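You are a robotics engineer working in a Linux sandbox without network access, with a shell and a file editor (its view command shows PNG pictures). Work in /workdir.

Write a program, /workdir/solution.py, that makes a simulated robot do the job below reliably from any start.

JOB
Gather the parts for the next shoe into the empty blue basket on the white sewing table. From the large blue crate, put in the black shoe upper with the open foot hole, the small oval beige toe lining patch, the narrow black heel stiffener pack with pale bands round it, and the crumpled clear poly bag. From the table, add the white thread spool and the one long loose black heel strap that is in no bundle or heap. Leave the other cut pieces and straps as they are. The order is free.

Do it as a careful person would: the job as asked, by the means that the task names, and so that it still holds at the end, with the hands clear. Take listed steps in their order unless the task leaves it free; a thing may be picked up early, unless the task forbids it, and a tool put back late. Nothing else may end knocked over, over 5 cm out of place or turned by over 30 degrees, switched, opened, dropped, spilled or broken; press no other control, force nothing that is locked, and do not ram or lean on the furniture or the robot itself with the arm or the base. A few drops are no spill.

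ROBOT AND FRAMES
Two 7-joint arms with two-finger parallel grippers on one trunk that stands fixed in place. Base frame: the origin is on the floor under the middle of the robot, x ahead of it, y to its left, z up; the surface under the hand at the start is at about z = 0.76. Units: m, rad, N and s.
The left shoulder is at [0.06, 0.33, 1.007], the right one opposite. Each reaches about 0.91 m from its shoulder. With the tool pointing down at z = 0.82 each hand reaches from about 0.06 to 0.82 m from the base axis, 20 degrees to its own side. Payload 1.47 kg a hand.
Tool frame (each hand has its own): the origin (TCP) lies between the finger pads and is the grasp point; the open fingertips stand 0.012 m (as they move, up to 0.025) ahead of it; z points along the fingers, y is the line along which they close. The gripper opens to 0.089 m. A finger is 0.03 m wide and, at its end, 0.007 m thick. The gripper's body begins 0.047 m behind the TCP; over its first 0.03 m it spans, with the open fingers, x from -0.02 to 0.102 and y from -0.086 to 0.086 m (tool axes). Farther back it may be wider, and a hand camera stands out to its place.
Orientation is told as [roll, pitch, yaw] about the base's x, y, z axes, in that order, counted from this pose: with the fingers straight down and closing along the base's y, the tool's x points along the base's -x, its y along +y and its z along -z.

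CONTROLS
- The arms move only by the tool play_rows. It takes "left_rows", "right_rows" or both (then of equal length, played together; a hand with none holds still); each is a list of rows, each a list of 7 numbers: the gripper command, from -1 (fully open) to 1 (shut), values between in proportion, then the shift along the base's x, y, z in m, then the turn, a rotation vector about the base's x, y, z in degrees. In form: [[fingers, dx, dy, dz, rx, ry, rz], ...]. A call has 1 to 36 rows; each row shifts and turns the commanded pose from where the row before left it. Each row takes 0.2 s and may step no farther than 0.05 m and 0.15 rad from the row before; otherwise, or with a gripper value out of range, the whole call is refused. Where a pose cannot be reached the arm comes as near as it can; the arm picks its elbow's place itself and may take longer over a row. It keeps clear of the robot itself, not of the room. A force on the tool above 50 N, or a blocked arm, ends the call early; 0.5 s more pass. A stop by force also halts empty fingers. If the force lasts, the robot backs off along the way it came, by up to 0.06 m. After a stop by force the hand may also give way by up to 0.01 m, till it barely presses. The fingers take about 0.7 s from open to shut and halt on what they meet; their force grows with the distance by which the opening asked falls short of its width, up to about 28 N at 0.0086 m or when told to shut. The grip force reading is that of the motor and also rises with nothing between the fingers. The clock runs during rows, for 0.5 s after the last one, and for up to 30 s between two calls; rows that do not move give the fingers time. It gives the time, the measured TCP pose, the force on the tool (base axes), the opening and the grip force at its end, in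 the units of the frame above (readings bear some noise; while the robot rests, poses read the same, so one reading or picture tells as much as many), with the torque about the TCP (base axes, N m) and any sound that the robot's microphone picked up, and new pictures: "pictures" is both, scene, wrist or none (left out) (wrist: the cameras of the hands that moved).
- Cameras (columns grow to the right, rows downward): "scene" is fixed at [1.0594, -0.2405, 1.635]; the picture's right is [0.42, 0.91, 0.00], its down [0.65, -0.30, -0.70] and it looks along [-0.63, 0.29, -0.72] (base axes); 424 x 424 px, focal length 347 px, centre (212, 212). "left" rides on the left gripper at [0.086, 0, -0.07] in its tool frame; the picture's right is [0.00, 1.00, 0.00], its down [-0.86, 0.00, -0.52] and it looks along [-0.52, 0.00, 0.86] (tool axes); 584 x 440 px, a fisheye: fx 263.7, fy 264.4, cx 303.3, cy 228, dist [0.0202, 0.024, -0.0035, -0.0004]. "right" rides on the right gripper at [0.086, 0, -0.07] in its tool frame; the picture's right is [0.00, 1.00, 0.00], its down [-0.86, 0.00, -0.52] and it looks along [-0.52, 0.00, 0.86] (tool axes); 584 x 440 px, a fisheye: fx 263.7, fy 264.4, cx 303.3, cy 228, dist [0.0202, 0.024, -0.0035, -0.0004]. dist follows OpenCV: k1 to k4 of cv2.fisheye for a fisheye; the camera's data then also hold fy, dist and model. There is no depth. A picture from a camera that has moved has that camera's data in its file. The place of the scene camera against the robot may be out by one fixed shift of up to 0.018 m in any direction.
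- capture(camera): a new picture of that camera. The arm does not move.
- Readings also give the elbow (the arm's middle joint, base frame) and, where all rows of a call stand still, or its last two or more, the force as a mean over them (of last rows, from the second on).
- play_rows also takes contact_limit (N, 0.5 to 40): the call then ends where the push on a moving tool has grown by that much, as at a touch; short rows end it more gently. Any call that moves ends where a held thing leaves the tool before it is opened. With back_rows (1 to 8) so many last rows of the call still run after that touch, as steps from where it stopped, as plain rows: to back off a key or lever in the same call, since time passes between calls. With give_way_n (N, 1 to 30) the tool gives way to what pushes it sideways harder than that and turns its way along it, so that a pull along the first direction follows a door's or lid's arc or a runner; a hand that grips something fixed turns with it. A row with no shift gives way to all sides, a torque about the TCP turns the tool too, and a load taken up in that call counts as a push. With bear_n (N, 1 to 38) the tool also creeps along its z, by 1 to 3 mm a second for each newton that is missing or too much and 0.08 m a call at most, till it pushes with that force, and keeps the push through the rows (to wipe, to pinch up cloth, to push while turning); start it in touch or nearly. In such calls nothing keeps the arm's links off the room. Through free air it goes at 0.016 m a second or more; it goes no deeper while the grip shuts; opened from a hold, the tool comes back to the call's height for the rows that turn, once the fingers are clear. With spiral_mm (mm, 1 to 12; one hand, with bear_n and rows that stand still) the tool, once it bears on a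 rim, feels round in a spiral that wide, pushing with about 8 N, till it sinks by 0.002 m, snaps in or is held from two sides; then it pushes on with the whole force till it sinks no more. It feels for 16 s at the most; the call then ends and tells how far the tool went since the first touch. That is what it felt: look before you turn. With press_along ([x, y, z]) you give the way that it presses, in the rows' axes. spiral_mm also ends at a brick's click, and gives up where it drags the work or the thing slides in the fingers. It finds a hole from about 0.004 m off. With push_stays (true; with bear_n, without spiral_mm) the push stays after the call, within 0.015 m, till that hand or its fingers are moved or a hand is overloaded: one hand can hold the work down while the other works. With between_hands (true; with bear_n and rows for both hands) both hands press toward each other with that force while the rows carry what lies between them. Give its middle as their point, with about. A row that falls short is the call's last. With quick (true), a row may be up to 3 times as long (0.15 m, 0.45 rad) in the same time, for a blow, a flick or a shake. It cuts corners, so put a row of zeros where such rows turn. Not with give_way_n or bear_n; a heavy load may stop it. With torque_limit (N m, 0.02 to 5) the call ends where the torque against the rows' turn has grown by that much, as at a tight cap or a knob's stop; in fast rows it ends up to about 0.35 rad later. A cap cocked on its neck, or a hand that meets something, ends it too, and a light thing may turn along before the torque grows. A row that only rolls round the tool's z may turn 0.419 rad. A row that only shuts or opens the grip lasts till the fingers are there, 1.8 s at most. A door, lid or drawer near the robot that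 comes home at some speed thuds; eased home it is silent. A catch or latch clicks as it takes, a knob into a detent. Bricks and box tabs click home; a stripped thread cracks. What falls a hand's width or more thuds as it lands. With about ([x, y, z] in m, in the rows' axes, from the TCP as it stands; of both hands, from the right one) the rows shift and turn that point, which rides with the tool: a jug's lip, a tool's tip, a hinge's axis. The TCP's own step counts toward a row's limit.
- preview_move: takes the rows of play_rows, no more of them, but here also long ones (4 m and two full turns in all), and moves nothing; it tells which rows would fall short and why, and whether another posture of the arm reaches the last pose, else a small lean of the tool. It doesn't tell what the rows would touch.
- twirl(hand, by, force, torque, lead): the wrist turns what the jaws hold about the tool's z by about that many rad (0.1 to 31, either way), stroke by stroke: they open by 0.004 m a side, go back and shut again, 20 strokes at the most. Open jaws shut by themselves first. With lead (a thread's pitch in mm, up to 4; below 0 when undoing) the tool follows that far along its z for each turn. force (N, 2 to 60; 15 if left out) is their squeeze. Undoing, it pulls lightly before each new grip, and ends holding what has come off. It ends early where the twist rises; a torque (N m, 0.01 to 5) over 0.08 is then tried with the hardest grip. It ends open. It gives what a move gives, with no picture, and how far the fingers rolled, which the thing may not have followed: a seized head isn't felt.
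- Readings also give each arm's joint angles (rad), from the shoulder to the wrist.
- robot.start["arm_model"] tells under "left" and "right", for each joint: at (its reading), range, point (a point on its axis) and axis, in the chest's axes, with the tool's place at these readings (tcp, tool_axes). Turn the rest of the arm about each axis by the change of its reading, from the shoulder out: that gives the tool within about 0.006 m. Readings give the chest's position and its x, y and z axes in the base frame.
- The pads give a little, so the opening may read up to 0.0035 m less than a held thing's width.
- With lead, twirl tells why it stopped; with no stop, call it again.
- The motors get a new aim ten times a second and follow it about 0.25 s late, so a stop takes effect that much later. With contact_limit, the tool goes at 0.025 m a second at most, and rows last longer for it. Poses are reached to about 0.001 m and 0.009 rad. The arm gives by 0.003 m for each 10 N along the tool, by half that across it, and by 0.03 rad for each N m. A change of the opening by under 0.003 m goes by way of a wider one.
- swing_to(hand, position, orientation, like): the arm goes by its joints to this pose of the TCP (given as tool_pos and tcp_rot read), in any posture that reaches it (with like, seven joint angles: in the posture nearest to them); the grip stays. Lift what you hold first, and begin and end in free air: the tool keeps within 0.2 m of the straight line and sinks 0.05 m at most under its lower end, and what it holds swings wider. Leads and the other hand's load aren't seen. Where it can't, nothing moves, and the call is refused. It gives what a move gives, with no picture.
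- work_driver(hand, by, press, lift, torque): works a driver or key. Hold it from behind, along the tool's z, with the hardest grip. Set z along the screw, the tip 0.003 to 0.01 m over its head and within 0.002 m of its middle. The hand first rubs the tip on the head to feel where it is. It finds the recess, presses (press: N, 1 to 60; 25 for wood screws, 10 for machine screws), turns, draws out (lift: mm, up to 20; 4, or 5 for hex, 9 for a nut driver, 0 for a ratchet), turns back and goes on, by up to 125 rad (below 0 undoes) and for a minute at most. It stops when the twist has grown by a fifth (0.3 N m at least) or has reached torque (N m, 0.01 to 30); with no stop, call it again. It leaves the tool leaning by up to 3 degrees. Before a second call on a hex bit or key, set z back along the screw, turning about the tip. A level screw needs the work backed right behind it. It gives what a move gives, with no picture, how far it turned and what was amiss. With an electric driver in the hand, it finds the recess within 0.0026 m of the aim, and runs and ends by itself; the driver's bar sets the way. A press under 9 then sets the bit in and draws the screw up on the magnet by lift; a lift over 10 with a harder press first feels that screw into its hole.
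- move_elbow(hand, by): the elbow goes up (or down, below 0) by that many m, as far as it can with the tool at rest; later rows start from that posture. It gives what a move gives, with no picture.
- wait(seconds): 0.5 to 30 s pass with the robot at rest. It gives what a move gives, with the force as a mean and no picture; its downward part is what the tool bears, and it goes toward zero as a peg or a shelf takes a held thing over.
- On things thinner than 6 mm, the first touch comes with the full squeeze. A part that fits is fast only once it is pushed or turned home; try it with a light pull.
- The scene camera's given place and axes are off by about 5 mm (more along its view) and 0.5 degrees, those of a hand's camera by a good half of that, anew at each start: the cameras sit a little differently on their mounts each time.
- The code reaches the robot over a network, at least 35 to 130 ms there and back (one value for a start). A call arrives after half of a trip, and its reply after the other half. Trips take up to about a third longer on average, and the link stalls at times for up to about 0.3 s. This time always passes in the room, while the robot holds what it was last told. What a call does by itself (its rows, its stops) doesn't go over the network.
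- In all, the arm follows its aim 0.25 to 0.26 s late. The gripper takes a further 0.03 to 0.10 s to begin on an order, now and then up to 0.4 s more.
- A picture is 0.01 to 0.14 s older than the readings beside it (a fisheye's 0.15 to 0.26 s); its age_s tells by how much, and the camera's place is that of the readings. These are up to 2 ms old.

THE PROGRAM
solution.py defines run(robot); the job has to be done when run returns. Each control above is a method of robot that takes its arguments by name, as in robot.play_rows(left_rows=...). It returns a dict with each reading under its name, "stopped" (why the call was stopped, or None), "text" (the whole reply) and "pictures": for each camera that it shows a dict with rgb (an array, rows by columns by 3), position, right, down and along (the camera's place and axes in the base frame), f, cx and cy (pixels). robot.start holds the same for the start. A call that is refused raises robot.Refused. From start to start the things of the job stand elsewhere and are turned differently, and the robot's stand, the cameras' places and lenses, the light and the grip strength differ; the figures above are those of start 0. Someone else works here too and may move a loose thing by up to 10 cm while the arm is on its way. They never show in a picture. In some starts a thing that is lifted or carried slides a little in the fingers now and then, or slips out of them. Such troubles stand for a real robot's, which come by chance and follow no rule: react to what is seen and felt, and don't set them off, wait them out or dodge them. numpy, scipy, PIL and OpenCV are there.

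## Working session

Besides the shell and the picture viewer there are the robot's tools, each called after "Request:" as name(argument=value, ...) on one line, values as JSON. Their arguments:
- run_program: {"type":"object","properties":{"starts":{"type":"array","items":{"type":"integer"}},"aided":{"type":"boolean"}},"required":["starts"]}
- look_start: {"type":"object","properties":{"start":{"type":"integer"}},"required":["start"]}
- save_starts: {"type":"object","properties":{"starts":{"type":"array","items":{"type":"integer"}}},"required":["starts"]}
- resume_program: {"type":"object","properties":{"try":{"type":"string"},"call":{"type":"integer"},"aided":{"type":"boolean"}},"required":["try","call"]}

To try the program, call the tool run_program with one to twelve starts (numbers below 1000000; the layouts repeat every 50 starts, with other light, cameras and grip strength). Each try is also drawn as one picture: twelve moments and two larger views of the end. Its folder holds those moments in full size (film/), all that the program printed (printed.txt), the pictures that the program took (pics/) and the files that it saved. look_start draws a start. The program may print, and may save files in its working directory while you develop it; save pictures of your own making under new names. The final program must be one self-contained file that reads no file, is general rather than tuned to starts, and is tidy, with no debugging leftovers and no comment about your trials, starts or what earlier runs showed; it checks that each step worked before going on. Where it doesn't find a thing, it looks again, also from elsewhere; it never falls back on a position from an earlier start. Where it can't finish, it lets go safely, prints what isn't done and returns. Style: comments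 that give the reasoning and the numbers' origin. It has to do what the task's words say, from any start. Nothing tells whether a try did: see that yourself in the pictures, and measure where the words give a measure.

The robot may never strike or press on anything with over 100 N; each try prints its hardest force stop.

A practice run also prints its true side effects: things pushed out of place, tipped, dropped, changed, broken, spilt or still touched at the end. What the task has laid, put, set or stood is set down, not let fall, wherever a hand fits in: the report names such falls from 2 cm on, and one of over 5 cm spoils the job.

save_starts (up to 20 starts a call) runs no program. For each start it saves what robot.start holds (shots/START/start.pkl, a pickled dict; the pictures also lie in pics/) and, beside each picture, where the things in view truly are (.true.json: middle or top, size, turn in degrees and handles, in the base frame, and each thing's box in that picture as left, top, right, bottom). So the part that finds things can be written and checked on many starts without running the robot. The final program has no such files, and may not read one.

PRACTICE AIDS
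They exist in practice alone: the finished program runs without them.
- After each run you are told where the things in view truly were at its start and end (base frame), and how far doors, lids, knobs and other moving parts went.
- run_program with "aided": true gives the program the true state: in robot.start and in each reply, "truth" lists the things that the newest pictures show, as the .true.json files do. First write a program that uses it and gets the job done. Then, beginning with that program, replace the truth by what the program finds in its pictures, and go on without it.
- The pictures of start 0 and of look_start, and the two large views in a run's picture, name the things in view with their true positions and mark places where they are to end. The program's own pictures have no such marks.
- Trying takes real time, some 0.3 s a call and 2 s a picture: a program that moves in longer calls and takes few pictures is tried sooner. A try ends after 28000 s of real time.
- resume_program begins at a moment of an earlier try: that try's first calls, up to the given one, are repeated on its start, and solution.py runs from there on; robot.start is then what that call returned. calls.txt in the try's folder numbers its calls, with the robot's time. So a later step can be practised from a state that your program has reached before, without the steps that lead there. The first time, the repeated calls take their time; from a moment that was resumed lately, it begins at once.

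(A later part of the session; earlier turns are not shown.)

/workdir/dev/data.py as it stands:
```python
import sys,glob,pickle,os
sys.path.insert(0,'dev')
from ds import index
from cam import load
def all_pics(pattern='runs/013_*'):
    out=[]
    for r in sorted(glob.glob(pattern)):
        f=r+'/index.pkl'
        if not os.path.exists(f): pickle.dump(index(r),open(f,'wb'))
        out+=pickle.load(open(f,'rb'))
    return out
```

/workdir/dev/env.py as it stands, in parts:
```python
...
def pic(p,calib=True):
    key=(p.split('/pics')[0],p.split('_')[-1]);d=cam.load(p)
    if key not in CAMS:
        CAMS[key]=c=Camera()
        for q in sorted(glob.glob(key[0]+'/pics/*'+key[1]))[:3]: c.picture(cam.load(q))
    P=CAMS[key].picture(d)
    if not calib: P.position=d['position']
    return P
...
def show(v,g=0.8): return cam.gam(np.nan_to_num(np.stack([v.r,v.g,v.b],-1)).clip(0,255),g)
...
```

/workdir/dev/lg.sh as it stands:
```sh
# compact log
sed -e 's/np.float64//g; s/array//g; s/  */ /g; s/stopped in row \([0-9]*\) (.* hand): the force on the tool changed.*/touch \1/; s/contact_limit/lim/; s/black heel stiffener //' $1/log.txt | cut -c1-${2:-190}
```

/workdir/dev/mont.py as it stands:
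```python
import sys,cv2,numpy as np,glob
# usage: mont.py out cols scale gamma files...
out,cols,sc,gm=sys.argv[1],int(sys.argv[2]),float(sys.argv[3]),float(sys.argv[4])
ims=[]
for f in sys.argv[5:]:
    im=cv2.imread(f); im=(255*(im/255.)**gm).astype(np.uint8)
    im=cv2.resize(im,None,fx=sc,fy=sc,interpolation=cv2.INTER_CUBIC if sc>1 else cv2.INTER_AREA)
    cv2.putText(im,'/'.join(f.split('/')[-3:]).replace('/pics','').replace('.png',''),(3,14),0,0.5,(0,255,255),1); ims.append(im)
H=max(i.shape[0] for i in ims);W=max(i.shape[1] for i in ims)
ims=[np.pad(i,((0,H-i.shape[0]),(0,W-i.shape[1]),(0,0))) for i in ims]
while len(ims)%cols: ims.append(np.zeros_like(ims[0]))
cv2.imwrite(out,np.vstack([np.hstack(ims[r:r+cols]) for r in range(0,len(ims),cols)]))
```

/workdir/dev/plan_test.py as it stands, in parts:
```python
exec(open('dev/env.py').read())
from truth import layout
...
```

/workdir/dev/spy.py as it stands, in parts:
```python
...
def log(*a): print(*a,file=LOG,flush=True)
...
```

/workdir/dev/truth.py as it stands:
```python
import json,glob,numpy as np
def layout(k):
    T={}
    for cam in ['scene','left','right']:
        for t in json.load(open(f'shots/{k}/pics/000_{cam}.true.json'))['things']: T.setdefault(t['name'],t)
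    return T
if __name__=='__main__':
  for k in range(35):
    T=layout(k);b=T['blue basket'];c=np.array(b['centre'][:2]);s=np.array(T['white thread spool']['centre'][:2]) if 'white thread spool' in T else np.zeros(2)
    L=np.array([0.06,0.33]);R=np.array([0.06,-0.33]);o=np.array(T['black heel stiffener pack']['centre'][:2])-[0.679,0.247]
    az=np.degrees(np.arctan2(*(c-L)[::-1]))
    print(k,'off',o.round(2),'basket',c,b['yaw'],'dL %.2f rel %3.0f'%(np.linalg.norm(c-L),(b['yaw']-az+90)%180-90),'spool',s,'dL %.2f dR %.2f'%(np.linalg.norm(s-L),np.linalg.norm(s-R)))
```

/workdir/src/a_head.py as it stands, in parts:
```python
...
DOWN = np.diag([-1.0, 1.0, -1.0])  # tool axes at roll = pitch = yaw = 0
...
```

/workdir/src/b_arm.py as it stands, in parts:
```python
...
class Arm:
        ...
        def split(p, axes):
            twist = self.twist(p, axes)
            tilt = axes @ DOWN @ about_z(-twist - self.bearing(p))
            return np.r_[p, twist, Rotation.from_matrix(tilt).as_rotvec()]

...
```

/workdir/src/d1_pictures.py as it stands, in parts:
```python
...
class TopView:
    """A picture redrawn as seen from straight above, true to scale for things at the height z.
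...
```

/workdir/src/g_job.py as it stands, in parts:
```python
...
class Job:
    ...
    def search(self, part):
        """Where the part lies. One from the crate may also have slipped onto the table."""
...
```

Request:
run_program(starts=[400,402,404,405,406,408,410,414,421,429])

```text
start 400: the program ran to its end; ended at 339 s after 156 calls; force stops 0; side effects: none; picture: runs/039_start400/film.png
truly, at the start (base frame, m): shoe upper middle [0.536, 0.454, 0.674]; blue basket middle [0.405, -0.254, 0.813], turned -9.0 degrees; toe lining patch middle [0.648, 0.244, 0.719]; black heel stiffener pack middle [0.679, 0.247, 0.689], turned -90.0 degrees; empty poly bag middle [0.78, 0.33, 0.676]; white thread spool middle [0.516, 0.049, 0.786], turned -105.0 degrees; long loose heel strap middle [0.616, -0.004, 0.761]; eye guard middle [0.674, -0.362, 0.988], turned to 0.0 degrees (shut 0.0, open 80.0); thread tension knob middle [0.651, -0.428, 1.062], turned to 0.0 degrees (shut -60.0, open 60.0); needle bar middle [0.722, -0.362, 1.016], slid to 0.0 (shut 0.0, open 0.032)
truly, at the end (base frame, m): shoe upper middle [0.416, -0.304, 0.779]; blue basket middle [0.405, -0.254, 0.813], turned -9.0 degrees; toe lining patch middle [0.416, -0.308, 0.773]; black heel stiffener pack middle [0.387, -0.21, 0.795], turned -98.0 degrees; empty poly bag middle [0.402, -0.282, 0.816]; white thread spool middle [0.517, -0.235, 0.79], turned 116.0 degrees; cut quarter piece middle [0.71, 0.49, 0.662]; cut quarter piece middle [0.715, 0.48, 0.66]; cut quarter piece middle [0.675, 0.5, 0.661]; cut quarter piece middle [0.69, 0.54, 0.664]; red basket middle [0.988, 0.374, 0.829], turned -27.0 degrees; cut quarter piece middle [0.71, 0.55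, 0.661]; black insole board pack middle [0.626, 0.45, 0.617], turned -90.0 degrees; cut quarter piece middle [0.68, 0.57, 0.66]; stitch length dial middle [0.66, -0.57, 1.112], turned to 0.0 degrees (shut -60.0, open 60.0); sole-shaped cloth blank middle [0.975, 0.389, 0.768]
truly, parts that move: eye guard turns from 0 (shut) to 80 (open) degrees: 0 at the start, 0 to 0 on the way, 0 at the end; thread tension knob turns from -60 (shut) to 60 (open) degrees: 0 at the start, 0 to 0 on the way, 0 at the end; needle bar slides from 0 (shut) to 32 (open) mm: 0 at the start, 0 to 0 on the way, 0 at the end; stitch length dial turns from -60 (shut) to 60 (open) degrees: 0 at the start, 0 to 0 on the way, 0 at the end; green sew key slides from 0 (shut) to 2 (open) mm: -0 at the start, -0 to -0 on the way, -0 at the end; presser lifter turns from 0 (shut) to 60 (open) degrees: -0 at the start, -0 to -0 on the way, -0 at the end; counter reset key slides from 0 (shut) to 2 (open) mm: -0 at the start, -0 to -0 on the way, -0 at the end; speed dial turns from -60 (shut) to 60 (open) degrees: -60 at the start, -60 to -60 on the way, -60 at the end
All six parts are in the basket.
wall 1021

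start 402: the program ran to its end; ended at 312 s after 154 calls; force stops 0; side effects: none; picture: runs/039_start402/film.png
truly, at the start (base frame, m): shoe upper middle [0.536, 0.403, 0.674]; blue basket middle [0.359, -0.079, 0.813], turned 7.0 degrees; toe lining patch middle [0.648, 0.194, 0.719]; black heel stiffener pack middle [0.679, 0.197, 0.689], turned -90.0 degrees; empty poly bag middle [0.78, 0.28, 0.676]; white thread spool middle [0.698, -0.021, 0.786], turned -148.0 degrees; long loose heel strap middle [0.616, -0.054, 0.761]
truly, at the end (base frame, m): shoe upper middle [0.372, -0.125, 0.779]; blue basket middle [0.359, -0.08, 0.813], turned 7.0 degrees; toe lining patch middle [0.367, -0.11, 0.769]; black heel stiffener pack middle [0.317, -0.045, 0.795], turned -83.0 degrees; empty poly bag middle [0.315, -0.121, 0.82]; white thread spool middle [0.444, -0.038, 0.79], turned -108.0 degrees; cut quarter piece middle [0.71, 0.44, 0.662]; cut quarter piece middle [0.715, 0.43, 0.66]; cut quarter piece middle [0.675, 0.45, 0.661]; red basket middle [0.988, 0.324, 0.829], turned -27.0 degrees; cut quarter piece middle [0.69, 0.49, 0.664]; thread tension knob middle [0.651, -0.478, 1.062], turned to 0.0 degrees (shut -60.0, open 60.0); presser lifter middle [0.633, -0.508, 1.034], turned to -0.0 degrees (shut 0.0, open 60.0); cut quarter piece middle [0.71, 0.5, 0.661]; black insole board pack middle [0.626, 0.4, 0.617], turned -90.0 degrees; cut quarter piece middle [0.68, 0.52, 0.66]
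truly, parts that move: pre-tension knob turns from -60 (shut) to 60 (open) degrees: 0 at the start, 0 to 0 on the way, 0 at the end; thread tension knob turns from -60 (shut) to 60 (open) degrees: 0 at the start, 0 to 0 on the way, 0 at the end; presser lifter turns from 0 (shut) to 60 (open) degrees: -0 at the start, -0 to -0 on the way, -0 at the end; eye guard turns from 0 (shut) to 80 (open) degrees: 0 at the start, 0 to 0 on the way, 0 at the end
All six parts are in the basket.
wall 984

start 404: the program ran to its end; ended at 313 s after 151 calls; force stops 0; side effects: none; picture: runs/039_start404/film.png
truly, at the start (base frame, m): shoe upper middle [0.586, 0.503, 0.674]; blue basket middle [0.43, -0.05, 0.813], turned -90.0 degrees; toe lining patch middle [0.698, 0.294, 0.719]; black heel stiffener pack middle [0.729, 0.297, 0.689], turned -90.0 degrees; empty poly bag middle [0.83, 0.38, 0.676]; white thread spool middle [0.627, 0.116, 0.786], turned 22.0 degrees; long loose heel strap middle [0.666, 0.046, 0.761]; eye guard middle [0.723, -0.313, 0.988], turned to 0.0 degrees (shut 0.0, open 80.0); thread tension knob middle [0.701, -0.378, 1.062], turned to 0.0 degrees (shut -60.0, open 60.0); pink-lined heel strap middle [0.782, -0.019, 0.778]; pre-tension knob middle [0.704, -0.377, 1.115], turned to 0.0 degrees (shut -60.0, open 60.0); pink-lined heel strap middle [0.782, -0.001, 0.773]; banded heel strap middle [0.77, -0.093, 0.773]; pink-lined heel strap middle [0.785, -0.003, 0.776]; pink-lined heel strap middle [0.785, -0.016, 0.773]; pink-lined heel strap middle [0.792, -0.031, 0.778]
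truly, at the end (base frame, m): shoe upper middle [0.474, -0.033, 0.78]; blue basket middle [0.43, -0.05, 0.813], turned -90.0 degrees; toe lining patch middle [0.462, -0.058, 0.769]; black heel stiffener pack middle [0.385, -0.011, 0.794], turned 178.0 degrees; empty poly bag middle [0.465, -0.021, 0.807]; white thread spool middle [0.396, -0.16, 0.79], turned 82.0 degrees; cut quarter piece middle [0.76, 0.54, 0.662]; cut quarter piece middle [0.765, 0.53, 0.66]; cut quarter piece middle [0.725, 0.55, 0.661]; red basket middle [1.038, 0.424, 0.829], turned -27.0 degrees; cut quarter piece middle [0.74, 0.59, 0.664]; pre-tension knob middle [0.704, -0.377, 1.115], turned to 0.0 degrees (shut -60.0, open 60.0); cut quarter piece middle [0.76, 0.6, 0.661]; black insole board pack middle [0.676, 0.5, 0.617], turned -90.0 degrees; cut quarter piece middle [0.73, 0.62, 0.66]; sole-shaped cloth blank middle [1.025, 0.439, 0.768]
truly, parts that move: eye guard turns from 0 (shut) to 80 (open) degrees: 0 at the start, 0 to 0 on the way, 0 at the end; thread tension knob turns from -60 (shut) to 60 (open) degrees: 0 at the start, 0 to 0 on the way, 0 at the end; pre-tension knob turns from -60 (shut) to 60 (open) degrees: 0 at the start, 0 to 0 on the way, 0 at the end; presser lifter turns from 0 (shut) to 60 (open) degrees: -0 at the start, -0 to -0 on the way, -0 at the end; stitch length dial turns from -60 (shut) to 60 (open) degrees: 0 at the start, 0 to 0 on the way, 0 at the end; presser roller turns from 0 (shut) to 360 (open) degrees: 0 at the start, 0 to 0 on the way, 0 at the end; presser bar slides from 0 (shut) to 13 (open) mm: -0 at the start, -0 to -0 on the way, -0 at the end
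All six parts are in the basket.
wall 948

start 405: the program ran to its end; ended at 337 s after 156 calls; force stops 0; side effects: none; picture: runs/039_start405/film.png
truly, at the start (base frame, m): shoe upper middle [0.586, 0.403, 0.674]; blue basket middle [0.431, -0.204, 0.813], turned 2.0 degrees; toe lining patch middle [0.698, 0.194, 0.719]; black heel stiffener pack middle [0.729, 0.197, 0.689], turned -90.0 degrees; empty poly bag middle [0.83, 0.28, 0.676]; white thread spool middle [0.635, -0.019, 0.786], turned -156.0 degrees; long loose heel strap middle [0.666, -0.054, 0.761]
truly, at the end (base frame, m): shoe upper middle [0.44, -0.253, 0.782]; blue basket middle [0.431, -0.204, 0.813], turned 2.0 degrees; toe lining patch middle [0.443, -0.239, 0.771]; black heel stiffener pack middle [0.395, -0.165, 0.794], turned -87.0 degrees; empty poly bag middle [0.392, -0.251, 0.813]; white thread spool middle [0.537, -0.165, 0.79], turned 25.0 degrees; cut quarter piece middle [0.76, 0.44, 0.662]; cut quarter piece middle [0.725, 0.45, 0.661]; cut quarter piece middle [0.765, 0.43, 0.66]; cut quarter piece middle [0.74, 0.49, 0.664]; red basket middle [1.038, 0.324, 0.829], turned -27.0 degrees; cut quarter piece middle [0.76, 0.5, 0.661]; black insole board pack middle [0.676, 0.4, 0.617], turned -90.0 degrees; cut quarter piece middle [0.73, 0.52, 0.66]; cut quarter piece middle [0.75, 0.53, 0.662]; sole-shaped cloth blank middle [1.025, 0.339, 0.768]
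truly, parts that move: pre-tension knob turns from -60 (shut) to 60 (open) degrees: 0 at the start, 0 to 0 on the way, 0 at the end; presser lifter turns from 0 (shut) to 60 (open) degrees: -0 at the start, -0 to -0 on the way, -0 at the end; stitch length dial turns from -60 (shut) to 60 (open) degrees: 0 at the start, 0 to 0 on the way, 0 at the end; thread tension knob turns from -60 (shut) to 60 (open) degrees: 0 at the start, 0 to 0 on the way, 0 at the end; eye guard turns from 0 (shut) to 80 (open) degrees: 0 at the start, 0 to 0 on the way, 0 at the end; needle bar slides from 0 (shut) to 32 (open) mm: 0 at the start, 0 to 0 on the way, 0 at the end; presser roller turns from 0 (shut) to 360 (open) degrees: 0 at the start, 0 to 0 on the way, 0 at the end; presser bar slides from 0 (shut) to 13 (open) mm: -0 at the start, -0 to -0 on the way, -0 at the end
All six parts are in the basket.
wall 1010

start 406: the program ran to its end; ended at 298 s after 152 calls; force stops 0; side effects: none; picture: runs/039_start406/film.png
truly, at the start (base frame, m): shoe upper middle [0.536, 0.453, 0.674]; blue basket middle [0.363, -0.028, 0.813], turned 80.0 degrees; toe lining patch middle [0.648, 0.244, 0.719]; black heel stiffener pack middle [0.679, 0.247, 0.689], turned -90.0 degrees; empty poly bag middle [0.78, 0.33, 0.676]; white thread spool middle [0.588, -0.035, 0.786], turned 12.0 degrees; long loose heel strap middle [0.616, -0.004, 0.761]; eye guard middle [0.673, -0.363, 0.988], turned to 0.0 degrees (shut 0.0, open 80.0); needle bar middle [0.722, -0.362, 1.016], slid to 0.0 (shut 0.0, open 0.032); pre-tension knob middle [0.654, -0.427, 1.115], turned to 0.0 degrees (shut -60.0, open 60.0); thread tension knob middle [0.651, -0.428, 1.062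], turned to 0.0 degrees (shut -60.0, open 60.0); presser bar middle [0.738, -0.354, 0.994], slid to -0.0 (shut 0.0, open 0.013); pink-lined heel strap middle [0.732, -0.069, 0.778]; pink-lined heel strap middle [0.732, -0.051, 0.773]; pink-lined heel strap middle [0.735, -0.053, 0.776]; pink-lined heel strap middle [0.735, -0.066, 0.773]
truly, at the end (base frame, m): shoe upper middle [0.408, -0.016, 0.78]; blue basket middle [0.363, -0.028, 0.813], turned 80.0 degrees; toe lining patch middle [0.394, -0.04, 0.769]; black heel stiffener pack middle [0.326, 0.016, 0.794], turned 166.0 degrees; empty poly bag middle [0.398, -0.002, 0.808]; white thread spool middle [0.308, -0.131, 0.79], turned 92.0 degrees; long loose heel strap middle [0.411, 0.03, 0.768]; cut quarter piece middle [0.71, 0.49, 0.662]; cut quarter piece middle [0.715, 0.48, 0.66]; cut quarter piece middle [0.675, 0.5, 0.661]; red basket middle [0.988, 0.374, 0.829], turned -27.0 degrees; cut quarter piece middle [0.69, 0.54, 0.664]; thread tension knob middle [0.651, -0.428, 1.062], turned to 0.0 degrees (shut -60.0, open 60.0); presser lifter middle [0.633, -0.458, 1.034], turned to -0.0 degrees (shut 0.0, open 60.0); cut quarter piece middle [0.71, 0.55, 0.661]; black insole board pack middle [0.626, 0.45, 0.617], turned -90.0 degrees
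truly, parts that move: eye guard turns from 0 (shut) to 80 (open) degrees: 0 at the start, 0 to 0 on the way, 0 at the end; needle bar slides from 0 (shut) to 32 (open) mm: 0 at the start, 0 to 0 on the way, 0 at the end; pre-tension knob turns from -60 (shut) to 60 (open) degrees: 0 at the start, 0 to 0 on the way, 0 at the end; thread tension knob turns from -60 (shut) to 60 (open) degrees: 0 at the start, 0 to 0 on the way, 0 at the end; presser bar slides from 0 (shut) to 13 (open) mm: -0 at the start, -0 to -0 on the way, -0 at the end; presser lifter turns from 0 (shut) to 60 (open) degrees: -0 at the start, -0 to -0 on the way, -0 at the end
All six parts are in the basket.
wall 897

start 408: the program ran to its end; ended at 298 s after 153 calls; force stops 0; side effects: none; picture: runs/039_start408/film.png
truly, at the start (base frame, m): shoe upper middle [0.536, 0.553, 0.674]; blue basket middle [0.363, 0.086, 0.813], turned -12.0 degrees; toe lining patch middle [0.648, 0.344, 0.719]; black heel stiffener pack middle [0.679, 0.347, 0.689], turned -90.0 degrees; empty poly bag middle [0.78, 0.43, 0.676]; white thread spool middle [0.693, 0.126, 0.786], turned -3.0 degrees; long loose heel strap middle [0.616, 0.096, 0.761]; eye guard middle [0.673, -0.263, 0.988], turned to 0.0 degrees (shut 0.0, open 80.0); needle bar middle [0.722, -0.262, 1.016], slid to 0.0 (shut 0.0, open 0.032); thread tension knob middle [0.651, -0.328, 1.062], turned to 0.0 degrees (shut -60.0, open 60.0); pre-tension knob middle [0.654, -0.327, 1.115], turned to 0.0 degrees (shut -60.0, open 60.0); presser bar middle [0.738, -0.254, 0.994], slid to -0.0 (shut 0.0, open 0.013); presser roller middle [0.722, -0.256, 0.944], turned to 0.0 degrees (shut 0.0, open 360.0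); banded heel strap middle [0.72, -0.043, 0.773]; pink-lined heel strap middle [0.732, 0.031, 0.778]; presser lifter middle [0.633, -0.358, 1.034], turned to -0.0 degrees (shut 0.0, open 60.0)
truly, at the end (base frame, m): shoe upper middle [0.365, 0.037, 0.778]; blue basket middle [0.363, 0.086, 0.813], turned -12.0 degrees; toe lining patch middle [0.372, 0.054, 0.771]; black heel stiffener pack middle [0.344, 0.132, 0.795], turned -101.0 degrees; empty poly bag middle [0.296, 0.067, 0.807]; white thread spool middle [0.479, 0.098, 0.79], turned -143.0 degrees; long loose heel strap middle [0.317, 0.048, 0.766]; cut quarter piece middle [0.711, 0.566, 0.662]; cut quarter piece middle [0.715, 0.555, 0.66]; cut quarter piece middle [0.677, 0.579, 0.661]; pre-tension knob middle [0.654, -0.327, 1.115], turned to 0.0 degrees (shut -60.0, open 60.0); cut quarter piece middle [0.696, 0.617, 0.664]; red basket middle [0.989, 0.474, 0.829], turned -27.0 degrees; cut quarter piece middle [0.716, 0.626, 0.66]; presser lifter middle [0.633, -0.358, 1.034], turned to -0.0 degrees (shut 0.0, open 60.0); thread tension knob middle [0.651, -0.328, 1.062], turned to 0.0 degrees (shut -60.0, open 60.0)
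truly, parts that move: eye guard turns from 0 (shut) to 80 (open) degrees: 0 at the start, 0 to 0 on the way, 0 at the end; needle bar slides from 0 (shut) to 32 (open) mm: 0 at the start, 0 to 0 on the way, 0 at the end; thread tension knob turns from -60 (shut) to 60 (open) degrees: 0 at the start, 0 to 0 on the way, 0 at the end; pre-tension knob turns from -60 (shut) to 60 (open) degrees: 0 at the start, 0 to 0 on the way, 0 at the end; presser bar slides from 0 (shut) to 13 (open) mm: -0 at the start, -0 to -0 on the way, -0 at the end; presser roller turns from 0 (shut) to 360 (open) degrees: 0 at the start, 0 to 0 on the way, 0 at the end; presser lifter turns from 0 (shut) to 60 (open) degrees: -0 at the start, -0 to -0 on the way, -0 at the end
All six parts are in the basket.
wall 972

start 410: the program ran to its end; ended at 317 s after 159 calls; force stops 0; side effects: none; picture: runs/039_start410/film.png
truly, at the start (base frame, m): shoe upper middle [0.536, 0.503, 0.674]; blue basket middle [0.457, -0.132, 0.813], turned 91.0 degrees; toe lining patch middle [0.648, 0.294, 0.719]; black heel stiffener pack middle [0.679, 0.297, 0.689], turned -90.0 degrees; empty poly bag middle [0.78, 0.38, 0.676]; white thread spool middle [0.702, 0.1, 0.786], turned -138.0 degrees; long loose heel strap middle [0.616, 0.046, 0.761]; eye guard middle [0.673, -0.313, 0.988], turned to 0.0 degrees (shut 0.0, open 80.0); pink-lined heel strap middle [0.732, -0.019, 0.778]; pink-lined heel strap middle [0.732, -0.001, 0.773]; pink-lined heel strap middle [0.735, -0.003, 0.776]; pink-lined heel strap middle [0.735, -0.016, 0.773]; banded heel strap middle [0.72, -0.093, 0.773]; needle bar middle [0.722, -0.312, 1.016], slid to 0.0 (shut 0.0, open 0.032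); pink-lined heel strap middle [0.742, -0.031, 0.778]; banded heel strap middle [0.733, -0.001, 0.767]
truly, at the end (base frame, m): shoe upper middle [0.501, -0.107, 0.776]; blue basket middle [0.457, -0.132, 0.813], turned 91.0 degrees; toe lining patch middle [0.5, -0.139, 0.77]; black heel stiffener pack middle [0.419, -0.092, 0.795], turned 179.0 degrees; empty poly bag middle [0.49, -0.09, 0.801]; white thread spool middle [0.419, -0.242, 0.79], turned -139.0 degrees; long loose heel strap middle [0.487, -0.076, 0.766]; pre-tension knob middle [0.654, -0.377, 1.115], turned to 0.0 degrees (shut -60.0, open 60.0); stitch length dial middle [0.66, -0.52, 1.112], turned to 0.0 degrees (shut -60.0, open 60.0); presser lifter middle [0.633, -0.408, 1.034], turned to -0.0 degrees (shut 0.0, open 60.0); cut quarter piece middle [0.71, 0.54, 0.662]; cut quarter piece middle [0.715, 0.53, 0.66]; thread tension knob middle [0.651, -0.378, 1.062], turned to 0.0 degrees (shut -60.0, open 60.0); cut quarter piece middle [0.675, 0.55, 0.661]; red basket middle [0.988, 0.424, 0.829], turned -27.0 degrees; cut quarter piece middle [0.69, 0.59, 0.664]
truly, parts that move: eye guard turns from 0 (shut) to 80 (open) degrees: 0 at the start, 0 to 0 on the way, 0 at the end; needle bar slides from 0 (shut) to 32 (open) mm: 0 at the start, 0 to 0 on the way, 0 at the end; thread tension knob turns from -60 (shut) to 60 (open) degrees: 0 at the start, 0 to 0 on the way, 0 at the end; pre-tension knob turns from -60 (shut) to 60 (open) degrees: 0 at the start, 0 to 0 on the way, 0 at the end; presser lifter turns from 0 (shut) to 60 (open) degrees: -0 at the start, -0 to -0 on the way, -0 at the end; speed dial turns from -60 (shut) to 60 (open) degrees: -60 at the start, -60 to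 -60 on the way, -60 at the end; presser roller turns from 0 (shut) to 360 (open) degrees: 0 at the start, 0 to 0 on the way, 0 at the end; presser bar slides from 0 (shut) to 13 (open) mm: -0 at the start, -0 to -0 on the way, -0 at the end
All six parts are in the basket.
wall 980

start 414: the program ran to its end; ended at 337 s after 154 calls; force stops 0; side effects: none; picture: runs/039_start414/film.png
truly, at the start (base frame, m): shoe upper middle [0.536, 0.553, 0.674]; blue basket middle [0.416, -0.1, 0.813], turned -104.0 degrees; toe lining patch middle [0.648, 0.344, 0.719]; black heel stiffener pack middle [0.679, 0.347, 0.689], turned -90.0 degrees; empty poly bag middle [0.78, 0.43, 0.676]; white thread spool middle [0.708, 0.14, 0.786], turned -10.0 degrees; long loose heel strap middle [0.616, 0.096, 0.761]; pre-tension knob middle [0.654, -0.327, 1.115], turned to 0.0 degrees (shut -60.0, open 60.0); eye guard middle [0.673, -0.263, 0.988], turned to 0.0 degrees (shut 0.0, open 80.0); thread tension knob middle [0.651, -0.328, 1.062], turned to 0.0 degrees (shut -60.0, open 60.0); needle bar middle [0.722, -0.262, 1.016], slid to 0.0 (shut 0.0, open 0.032); presser lifter middle [0.633, -0.358, 1.034], turned to -0.0 degrees (shut 0.0, open 60.0)
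truly, at the end (base frame, m): shoe upper middle [0.465, -0.092, 0.777]; blue basket middle [0.416, -0.1, 0.813], turned -104.0 degrees; toe lining patch middle [0.45, -0.121, 0.769]; black heel stiffener pack middle [0.39, -0.053, 0.795], turned 166.0 degrees; empty poly bag middle [0.466, -0.064, 0.82]; white thread spool middle [0.325, -0.167, 0.784], turned 51.0 degrees; long loose heel strap middle [0.464, -0.062, 0.766]; stitch length dial middle [0.66, -0.47, 1.112], turned to 0.0 degrees (shut -60.0, open 60.0); pre-tension knob middle [0.654, -0.327, 1.115], turned to 0.0 degrees (shut -60.0, open 60.0); cut quarter piece middle [0.71, 0.59, 0.662]; cut quarter piece middle [0.715, 0.58, 0.66]; cut quarter piece middle [0.675, 0.6, 0.661]; presser lifter middle [0.633, -0.358, 1.034], turned to -0.0 degrees (shut 0.0, open 60.0); thread tension knob middle [0.651, -0.328, 1.062], turned to 0.0 degrees (shut -60.0, open 60.0); red basket middle [0.989, 0.474, 0.829], turned -27.0 degrees; cut quarter piece middle [0.69, 0.64, 0.664]
truly, parts that move: pre-tension knob turns from -60 (shut) to 60 (open) degrees: 0 at the start, 0 to 0 on the way, 0 at the end; eye guard turns from 0 (shut) to 80 (open) degrees: 0 at the start, 0 to 0 on the way, 0 at the end; thread tension knob turns from -60 (shut) to 60 (open) degrees: 0 at the start, 0 to 0 on the way, 0 at the end; needle bar slides from 0 (shut) to 32 (open) mm: 0 at the start, 0 to 0 on the way, 0 at the end; presser lifter turns from 0 (shut) to 60 (open) degrees: -0 at the start, -0 to -0 on the way, -0 at the end; stitch length dial turns from -60 (shut) to 60 (open) degrees: 0 at the start, 0 to 0 on the way, 0 at the end; green sew key slides from 0 (shut) to 2 (open) mm: -0 at the start, -0 to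 -0 on the way, -0 at the end; counter reset key slides from 0 (shut) to 2 (open) mm: -0 at the start, -0 to -0 on the way, -0 at the end
white thread spool: stopped in row 1 (left hand): the held thing left the tool; the commanded pose is now the measured one
All six parts are in the basket.
wall 980

start 421: the program ran to its end; ended at 303 s after 150 calls; force stops 0; side effects: none; picture: runs/039_start421/film.png
truly, at the start (base frame, m): shoe upper middle [0.586, 0.503, 0.674]; blue basket middle [0.436, -0.234, 0.813], turned -73.0 degrees; toe lining patch middle [0.698, 0.294, 0.719]; black heel stiffener pack middle [0.729, 0.297, 0.689], turned -90.0 degrees; empty poly bag middle [0.83, 0.38, 0.676]; white thread spool middle [0.776, 0.139, 0.786], turned 136.0 degrees; long loose heel strap middle [0.666, 0.046, 0.761]; eye guard middle [0.723, -0.313, 0.988], turned to 0.0 degrees (shut 0.0, open 80.0); pre-tension knob middle [0.704, -0.377, 1.115], turned to 0.0 degrees (shut -60.0, open 60.0); thread tension knob middle [0.701, -0.378, 1.062], turned to 0.0 degrees (shut -60.0, open 60.0); needle bar middle [0.772, -0.312, 1.016], slid to 0.0 (shut 0.0, open 0.032); pink-lined heel strap middle [0.782, -0.019, 0.778]
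truly, at the end (base frame, m): shoe upper middle [0.469, -0.2, 0.776]; blue basket middle [0.436, -0.234, 0.813], turned -73.0 degrees; toe lining patch middle [0.48, -0.234, 0.768]; black heel stiffener pack middle [0.382, -0.209, 0.795], turned -166.0 degrees; empty poly bag middle [0.447, -0.191, 0.794]; white thread spool middle [0.445, -0.36, 0.795], turned 45.0 degrees; cut quarter piece middle [0.76, 0.54, 0.662]; cut quarter piece middle [0.765, 0.53, 0.66]; cut quarter piece middle [0.725, 0.55, 0.661]; red basket middle [1.039, 0.424, 0.829], turned -27.0 degrees; cut quarter piece middle [0.74, 0.59, 0.664]; cut quarter piece middle [0.76, 0.6, 0.661]; black insole board pack middle [0.676, 0.5, 0.617], turned -90.0 degrees; cut quarter piece middle [0.73, 0.62, 0.66]; sole-shaped cloth blank middle [1.025, 0.439, 0.768]; cut quarter piece middle [0.75, 0.63, 0.662]
truly, parts that move: eye guard turns from 0 (shut) to 80 (open) degrees: 0 at the start, 0 to 0 on the way, 0 at the end; pre-tension knob turns from -60 (shut) to 60 (open) degrees: 0 at the start, 0 to 0 on the way, 0 at the end; thread tension knob turns from -60 (shut) to 60 (open) degrees: 0 at the start, 0 to 0 on the way, 0 at the end; needle bar slides from 0 (shut) to 32 (open) mm: 0 at the start, 0 to 0 on the way, 0 at the end; stitch length dial turns from -60 (shut) to 60 (open) degrees: 0 at the start, 0 to 0 on the way, 0 at the end; green sew key slides from 0 (shut) to 2 (open) mm: -0 at the start, -0 to -0 on the way, -0 at the end; counter reset key slides from 0 (shut) to 2 (open) mm: -0 at the start, -0 to -0 on the way, -0 at the end; presser lifter turns from 0 (shut) to 60 (open) degrees: -0 at the start, -0 to -0 on the way, -0 at the end
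white thread spool: the fingers are empty
All six parts are in the basket.
wall 931

start 429: the program ran to its end; ended at 323 s after 156 calls; force stops 0; side effects: none; picture: runs/039_start429/film.png
truly, at the start (base frame, m): shoe upper middle [0.536, 0.554, 0.674]; blue basket middle [0.421, -0.175, 0.813], turned -180.0 degrees; toe lining patch middle [0.648, 0.344, 0.719]; black heel stiffener pack middle [0.679, 0.347, 0.689], turned -90.0 degrees; empty poly bag middle [0.78, 0.43, 0.676]; white thread spool middle [0.576, 0.107, 0.788], turned 172.0 degrees; long loose heel strap middle [0.616, 0.096, 0.761]; pre-tension knob middle [0.654, -0.327, 1.115], turned to 0.0 degrees (shut -60.0, open 60.0)
truly, at the end (base frame, m): shoe upper middle [0.438, -0.221, 0.78]; blue basket middle [0.421, -0.175, 0.813], turned 180.0 degrees; toe lining patch middle [0.439, -0.228, 0.772]; black heel stiffener pack middle [0.386, -0.129, 0.794], turned -88.0 degrees; empty poly bag middle [0.372, -0.198, 0.814]; white thread spool middle [0.526, -0.144, 0.79], turned 52.0 degrees; stitch length dial middle [0.66, -0.47, 1.112], turned to 0.0 degrees (shut -60.0, open 60.0); cut quarter piece middle [0.71, 0.59, 0.662]; cut quarter piece middle [0.715, 0.58, 0.66]; cut quarter piece middle [0.675, 0.6, 0.661]; green sew key middle [0.639, -0.551, 1.032], slid to -0.0 (shut 0.0, open 0.002); counter reset key middle [0.639, -0.583, 1.032], slid to -0.0 (shut 0.0, open 0.002); red basket middle [0.988, 0.474, 0.829], turned -27.0 degrees; cut quarter piece middle [0.69, 0.64, 0.664]; pre-tension knob middle [0.654, -0.327, 1.115], turned to 0.0 degrees (shut -60.0, open 60.0); yellow lamp key middle [0.639, -0.616, 1.032], slid to -0.0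 (shut 0.0, open 0.002)
truly, parts that move: pre-tension knob turns from -60 (shut) to 60 (open) degrees: 0 at the start, 0 to 0 on the way, 0 at the end; stitch length dial turns from -60 (shut) to 60 (open) degrees: 0 at the start, 0 to 0 on the way, 0 at the end; green sew key slides from 0 (shut) to 2 (open) mm: -0 at the start, -0 to -0 on the way, -0 at the end; counter reset key slides from 0 (shut) to 2 (open) mm: -0 at the start, -0 to -0 on the way, -0 at the end; yellow lamp key slides from 0 (shut) to 2 (open) mm: -0 at the start, -0 to -0 on the way, -0 at the end; presser lifter turns from 0 (shut) to 60 (open) degrees: -0 at the start, -0 to -0 on the way, -0 at the end; speed dial turns from -60 (shut) to 60 (open) degrees: -60 at the start, -60 to -60 on the way, -60 at the end; thread tension knob turns from -60 (shut) to 60 (open) degrees: 0 at the start, 0 to 0 on the way, 0 at the end
All six parts are in the basket.
wall 1032
```

```bash
cd /workdir; for s in 414 421; do echo "--- $s"; sh dev/lg.sh runs/039_start$s 150 | sed 's/ q \[[^]]*\]//' | grep -v -E '^==|BASKET' | awk '/FIND white/{n++} n==2' | head -13; done; echo "--- 408"; sh dev/lg.sh runs/039_start408 150 | sed 's/ q \[[^]]*\]//' | grep -v -E '^==|BASKET' | awk '/FIND shoe upper/{n++} n==2' | head -8; ls runs/039_start408/pics | grep png | tr '\n' ' '
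```

```text
--- 414
 FIND white thread spool (([0.7094, 0.1398]), 0, 0.041, 0.041, 0.76, False) {} true None
16 28.0 play l 5 [0.7087 0.1404 0.8438] [ -0. -8. -120.] F [-0.2, -1.0, 0.4] gap 0.075 0.0 
17 30.9 play l 11 {'lim': 4} [0.7096 0.1412 0.7921] [ -0. -8. -120.] F [-0.6, 0.1, 0.0] gap 0.075 0.1 
18 32.6 play l 1 [0.7092 0.1412 0.7921] [ -0. -8. -120.] F [0.4, 0.2, -0.9] gap 0.0405 27.7 
19 34.3 play l 5 [0.7109 0.1392 0.8514] [ -0. -8. -120.] F [0.0, 0.3, -0.7] gap 0.0405 27.4 
20 38.0 play l 15 [ 0.3593 -0.1992 0.926 ] [ 0. -8. -120.] F [0.7, 0.3, -0.1] gap 0.0389 0.0 
21 39.2 play r 1 {'pictures': 'wrist'} [ 0.3286 -0.4176 1.2241] [ -0. -26. 75.] F [0.0, -0.5, 0.2] gap 0.0887 0.1 s
22 43.4 play l 17 [0.7106 0.1382 1.0502] [ 10. -6. -121.] F [0.6, 0.3, -0.1] gap 0.0001 22.2 
23 51.5 play l 36 {'lim': 4} [0.7115 0.1362 0.8749] [ 10. -6. -121.] F [0.8, -0.3, 0.2] gap 0.0001 22.5 
24 56.2 play l 36 {'lim': 4} [0.7122 0.1365 0.7861] [ 10. -6. -121.] F [-0.4, 0.5, 0.4] gap 0.0001 22.9 touch 20
25 58.2 play l 4 [0.7114 0.1366 0.7859] [ 10. -6. -121.] F [-0.3, 1.4, 0.5] gap 0.0747 0.3 
26 60.8 play l 9 [0.7122 0.1352 1.0018] [ 10. -6. -121.] F [-0.6, 0.2, 0.2] gap 0.0747 0.0 
27 63.1 swin l 0 [0.3953 0.2304 1.0797] [ -0. 0. 164.] F [-0.6, -0.1, 0.2] gap 0.0747 0.1 
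--- 421
 FIND white thread spool (([0.776 , 0.1398]), 0, 0.041, 0.041, 0.76, False) {} true None
16 29.1 play l 5 [0.7773 0.1388 0.8464] [ -0. 16. 160.] F [0.7, -0.5, -0.3] gap 0.0747 0.1 
17 31.9 play l 11 {'lim': 4} [0.7757 0.1401 0.7913] [ -0. 16. 160.] F [0.1, -0.2, 1.3] gap 0.0747 0.0 
18 33.1 play l 1 [0.7758 0.14 0.7915] [ -0. 16. 160.] F [-0.4, 0.0, 0.2] gap 0.0404 28.4 
19 34.7 play l 5 [0.7747 0.1404 0.851 ] [ -0. 16. 160.] F [-0.8, 0.0, -1.0] gap 0.0404 28.3 
20 39.1 play l 18 [ 0.4312 -0.3345 0.9244] [-3. 19. 79.] F [0.0, -0.2, -1.5] gap 0.0404 27.9 
21 40.6 play r 1 {'pictures': 'wrist'} [ 0.2958 -0.5573 1.2269] [ 0. -27. 66.] F [0.3, -0.5, 0.3] gap 0.0888 0.0 
22 42.9 play l 21 {'lim': 4} [ 0.4316 -0.3333 0.8948] [-2. 19. 80.] F [0.0, 0.0, 0.3] gap 0.0 22.5 stopped in row 8 (
23 44.8 play l 4 [ 0.4316 -0.3333 0.8951] [-2. 19. 80.] F [0.7, 0.2, 0.5] gap 0.075 0.0 
24 46.4 play l 5 [ 0.4318 -0.3341 0.9998] [-6. 23. 78.] F [0.3, 0.0, 0.2] gap 0.075 0.0 
25 48.8 swin l 0 [ 0.4121 -0.197 1.0333] [ -0. 22. 124.] F [-0.2, -0.8, -0.3] gap 0.075 0.0 
26 50.6 play l 1 {'pictures': 'wrist'} [ 0.4128 -0.1961 1.0335] [ -0. 22. 124.] F [-0.2, 0.5, 0.0] gap 0.0885 0.1 
27 52.4 swin l 0 [0.3826 0.1945 1.0796] [ 0. 0. 157.] F [-0.1, -0.9, 0.9] gap 0.0885 0.0 
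--- 408
 FIND shoe upper (([0.5396, 0.5684]), 76, 0.21, 0.095, 0.659, False) {} true None
81 157.2 play l 4 [0.5673 0.5434 0.7291] [ 0. 0. 62.] F [0.2, -0.9, 0.3] gap 0.0546 0.1 
82 159.2 play l 7 {'lim': 4} [0.5694 0.5422 0.6925] [ 0. 0. 62.] F [0.8, -0.1, -0.2] gap 0.0546 0.0 
83 160.5 play l 1 [0.5697 0.5424 0.693 ] [ 0. 0. 62.] F [-0.1, -0.1, 0.9] gap 0.0022 27.7 
84 162.1 play l 5 [0.5695 0.543 0.7535] [ 0. 0. 62.] F [-0.2, -0.4, -0.4] gap 0.0022 27.8 
85 167.9 play l 26 [0.3767 0.0713 1.075 ] [ 0. -0. 154.] F [0.1, 0.4, 0.4] gap 0.0015 28.0 
86 168.7 play r 1 {'pictures': 'wrist'} [ 0.3128 -0.3407 1.2345] [ -0. -31. 84.] F [-0.1, 0.3, 0.3] gap 0.0887 0.1 
87 176.6 play l 36 {'lim': 4} [0.3756 0.0693 0.8978] [ 0. -0. 155.] F [0.4, 1.5, 0.1] gap 0.0015 28.2 
000_left.png 000_right.png 000_scene.png 005_left.png 010_left.png 014_left.png 018_left.png 026_right.png 030_right.png 036_left.png 040_left.png 044_left.png 052_right.png 057_right.png 065_left.png 070_left.png 074_left.png 082_right.png 087_right.png 094_left.png 099_left.png 102_left.png 110_right.png 115_right.png 122_left.png 126_left.png 129_left.png 141_right.png 145_right.png 150_left.png 155_left.png 158_left.png 168_right.png 172_right.png 179_left.png 182_left.png 187_left.png 
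```

```bash
cd /workdir && d=runs/039_start408/pics; python3 dev/mont.py viz/m.png 3 0.7 0.6 $d/010_left.png $d/094_left.png $d/122_left.png $d/150_left.png $d/187_left.png $d/179_left.png
```

```text
(no output)
```

View /workdir/viz/m.png

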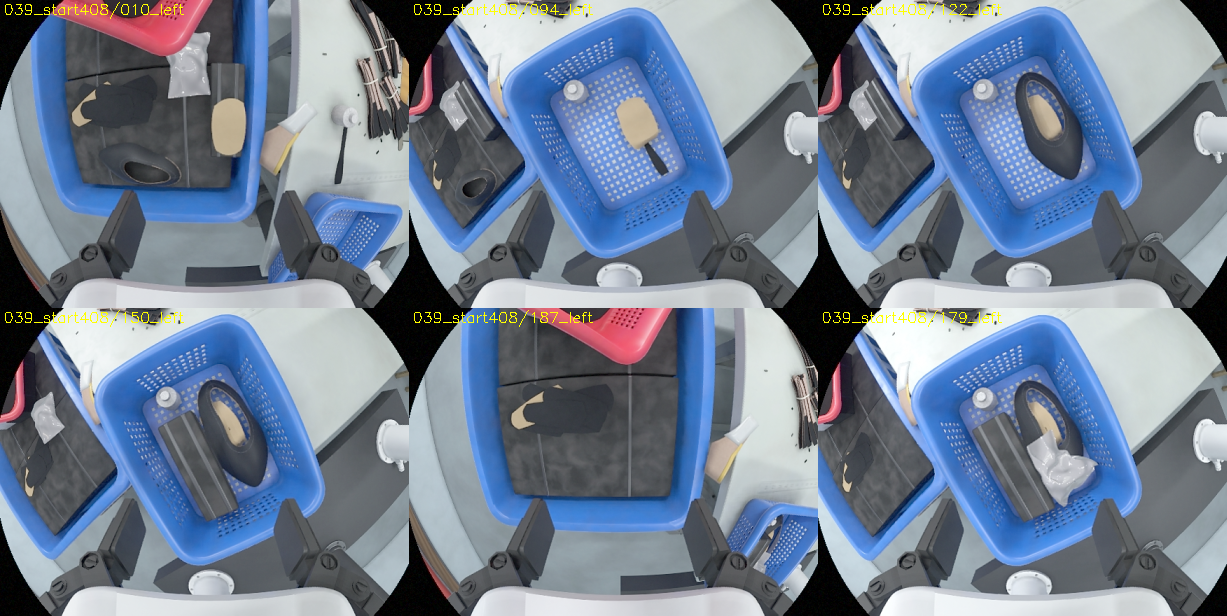

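```bash
cd /workdir && python3 - <<'E'
exec(open('dev/env.py').read())
ims=[]
for n in('010','070','099','126','155','187'):
    P=pic(f'runs/039_start408/pics/{n}_left.png')
    v=TopView(P,np.array([0.66,0.54]),0.25,0.66,0.00125);im=np.ascontiguousarray(show(v,0.55).astype(np.uint8))
    for y in(0.45,0.55,0.65): c=int((y-0.29)/0.00125);im[:,c]=(255,255,0)
    cv2.putText(im,n,(5,20),0,0.7,(255,255,0),2);ims.append(im)
cv2.imwrite('viz/m.png',np.vstack([np.hstack(ims[:3]),np.hstack(ims[3:])])[...,::-1])
E
```

```text
(no output)
```

View /workdir/viz/m.png

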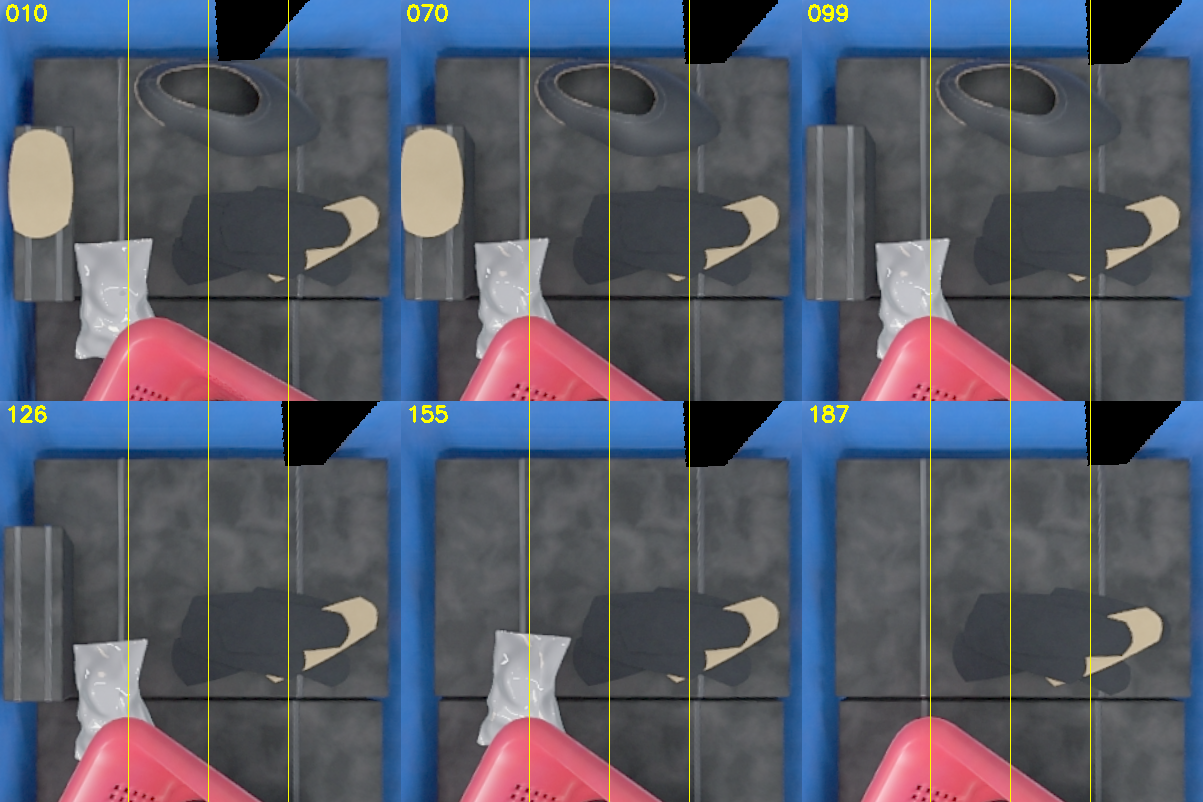

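```bash
cd /workdir && sh dev/lg.sh runs/039_start408 150 | sed 's/ q \[[^]]*\]//' | grep -v -E '^==|BASKET' | awk '/FIND empty/{n++} n>=1 && n<=2' | head -11; python3 - <<'E'
exec(open('dev/env.py').read())
import re
# fingertips of the bag's pinch in all recent runs, against the crate's corner and the bag's box
for f in sorted(glob.glob('runs/03[189]_*/log.txt')):
    L=open(f).read().split('\n');cr=[l for l in L if 'CRATE' in l][0];c=np.array(re.search(r'\[(.*?)\]',cr).group(1).split(),float)
    i=[k for k,l in enumerate(L) if 'FIND empty poly bag (' in l][-1];bag=np.array(re.search(r'array\(\[(.*?)\]',L[i]).group(1).split(','),float)
    l=[x for x in L[i:] if 'contact_limit' in x][0];p,r=[np.array(x.split(),float) for x in re.findall(r'\[(.*?)\]',l)[:2]]
    A=Rotation.from_euler('xyz',r,degrees=True).as_matrix()@DOWN
    tips=[(p+A@(0,s*0.035,0.018))[:2]-c for s in(-1,1)]
    print(f[5:17],(bag-c).round(3),'tip',max(tips,key=lambda t:t[1]).round(3),r,end=' || ' if int(f[14:17])%2 else '\n')
E
```

```text
 FIND empty poly bag (([0.761 , 0.4449]), 160, (0.134), (0.102), 0.659, False) {} true None
126 245.3 swin l 0 [0.7385 0.4528 1.0007] [ -0. -24. -20.] F [0.2, -0.6, -0.1] gap 0.0886 0.0 
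127 246.9 play l 5 [0.7421 0.4505 0.8267] [ 0. -24. -20.] F [-0.2, -0.4, 0.5] gap 0.0886 0.0 
128 247.6 play l 1 {'pictures': 'wrist'} [0.7406 0.4509 0.8248] [ 0. -24. -20.] F [-0.6, 0.1, -0.9] gap 0.0886 0.1 
 FIND empty poly bag (([0.7688, 0.444 ]), -179, (0.163), (0.102), 0.659, False) {} true None
129 249.6 play l 6 [0.7317 0.4685 0.7467] [ 0. -16. -20.] F [0.5, -1.0, 0.6] gap 0.0696 0.0 
130 253.2 play l 16 {'lim': 3} [0.7325 0.4706 0.6824] [ -0. -16. -20.] F [-0.5, -0.4, 1.4] gap 0.0696 0.0 touch 15
131 254.6 play l 6 {'bear_n': 2} [0.7333 0.4703 0.6881] [ 0. -16. -20.] F [0.3, 0.6, 1.4] gap 0.0013 28.2 stopped in r
132 256.3 play l 6 {'bear_n': 2} [0.7333 0.4703 0.6879] [ 0. -16. -20.] F [0.4, 0.6, 1.9] gap 0.0013 28.3 
133 259.1 play l 11 [0.6553 0.4907 0.7467] [ 0. -16. -20.] F [0.1, 0.1, 0.1] gap 0.0013 27.6 
134 266.9 play l 36 [0.3316 0.0689 1.0596] [ -1. -15. -155.] F [0.1, -0.1, -0.1] gap 0.0013 28.2 
031_start211 [0.362 0.174] tip [0.319 0.181] [  0. -16.  40.] || 031_start212 [0.357 0.177] tip [0.313 0.185] [ -0. -24.  40.]
031_start213 [0.364 0.172] tip [0.304 0.184] [  0. -24.  40.] || 031_start216 [0.363 0.173] tip [0.32  0.196] [  0. -16.  20.]
031_start217 [0.365 0.174] tip [0.32  0.198] [  0. -24.  20.] || 031_start219 [0.36  0.174] tip [0.32 0.18] [ -0. -16.  40.] || 031_start220 [0.363 0.174] tip [0.307 0.181] [  0. -16.  40.]
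031_start223 [0.367 0.169] tip [0.324 0.191] [  0. -16.  20.] || 031_start228 [0.362 0.177] tip [0.29  0.183] [  0. -16.  60.]
031_start231 [0.357 0.174] tip [0.314 0.182] [  0. -16.  40.] || 038_start357 [0.36 0.18] tip [0.318 0.186] [  0. -24.  40.] || 038_start368 [0.358 0.172] tip [0.316 0.192] [  0. -24.  40.]
038_start375 [0.363 0.175] tip [0.283 0.171] [ -0. -16.  80.] || 038_start378 [0.361 0.173] tip [0.316 0.182] [  0. -16.  20.]
039_start400 [0.363 0.172] tip [0.33  0.188] [  0.  -0. -20.]
039_start402 [0.359 0.18 ] tip [0.303 0.188] [  0. -16.  40.]
039_start404 [0.361 0.171] tip [0.32  0.177] [  0. -16.  40.]
039_start405 [0.372 0.163] tip [0.315 0.17 ] [  0. -16.  40.] || 039_start406 [0.365 0.171] tip [0.323 0.194] [  0. -16.  20.]
039_start408 [0.356 0.171] tip [0.337 0.229] [ -0. -16. -20.]
039_start410 [0.365 0.173] tip [0.318 0.182] [  0. -24.  40.]
039_start414 [0.359 0.173] tip [0.345 0.218] [ -0. -24. -40.]
039_start421 [0.363 0.17 ] tip [0.32  0.177] [  0. -24.  40.] || 039_start429 [0.357 0.177] tip [0.336 0.217] [  0. -24. -20.] || 
```

```bash
cd /workdir && sed -n 1,16p dev/plan_test.py | cut -c1-260; sed -n '/^def true_seen/,$p' dev/env.py | tail -12 | cut -c1-220
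```

```text
exec(open('dev/env.py').read())
from truth import layout
class Rb: pass
only=sys.argv[1:] 
for k in range(35):
    r=Rb();r.start=pickle.load(open(f'shots/{k}/start.pkl','rb'));T=layout(k)
    off=np.array(T[PACK.name]['centre'][:2])-[0.679,0.247];b=T['blue basket']
    red=np.array([[0.76,0.3],[0.85,0.17],[1.2,0.3],[1.1,0.6],[0.9,0.55]])+off
    room=Room(Basket(b['centre'][:2],b['yaw']*DEG),Crate(off+(0.41,0.168),0.),red);arms=Arm(r,'left'),Arm(r,'right');out=[]
    for part in PARTS:
        if part.name not in T or (only and not any(o in part.name for o in only)): continue
        s=true_seen(part,T)
        try:
            arm,g=best_grip(arms,part,s,room);p=best_place(arm,part,s,g,room)
            f=lambda P:'%2.0f/%2.0f'%(np.degrees(np.arccos(-P.axes[2,2])),1000*min(0.099,room.hand_clearance(arm,P.p[None],P.axes[None],P.gap)[0]))
            lw=np.array([-1, 1]) * np.sign(room.basket.to_own((0.06, 0.33)))
    for p,l,t in A:
        r=p.split('/pics')[0]
        if r!=run:
            run=r;T={}
            for q,_,u in A:
                if q.startswith(r+'/'):
                    for k,v in u.items(): T.setdefault(k,v)
            off=np.array(T[PACK.name]['centre'][:2])-[0.679,0.247]
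        T={**T,**t};b=T['blue basket']
        out.append((p,l,T,Rm(Basket(b['centre'][:2],b['yaw']*DEG),Crate(off+(0.41,0.168),0.)),set(t)))
    return out
FIND={SPOOL.name:find_spool,STRAP.name:find_strap,PATCH.name:find_patch,UPPER.name:find_upper,PACK.name:find_pack,BAG.name:find_bag}
```

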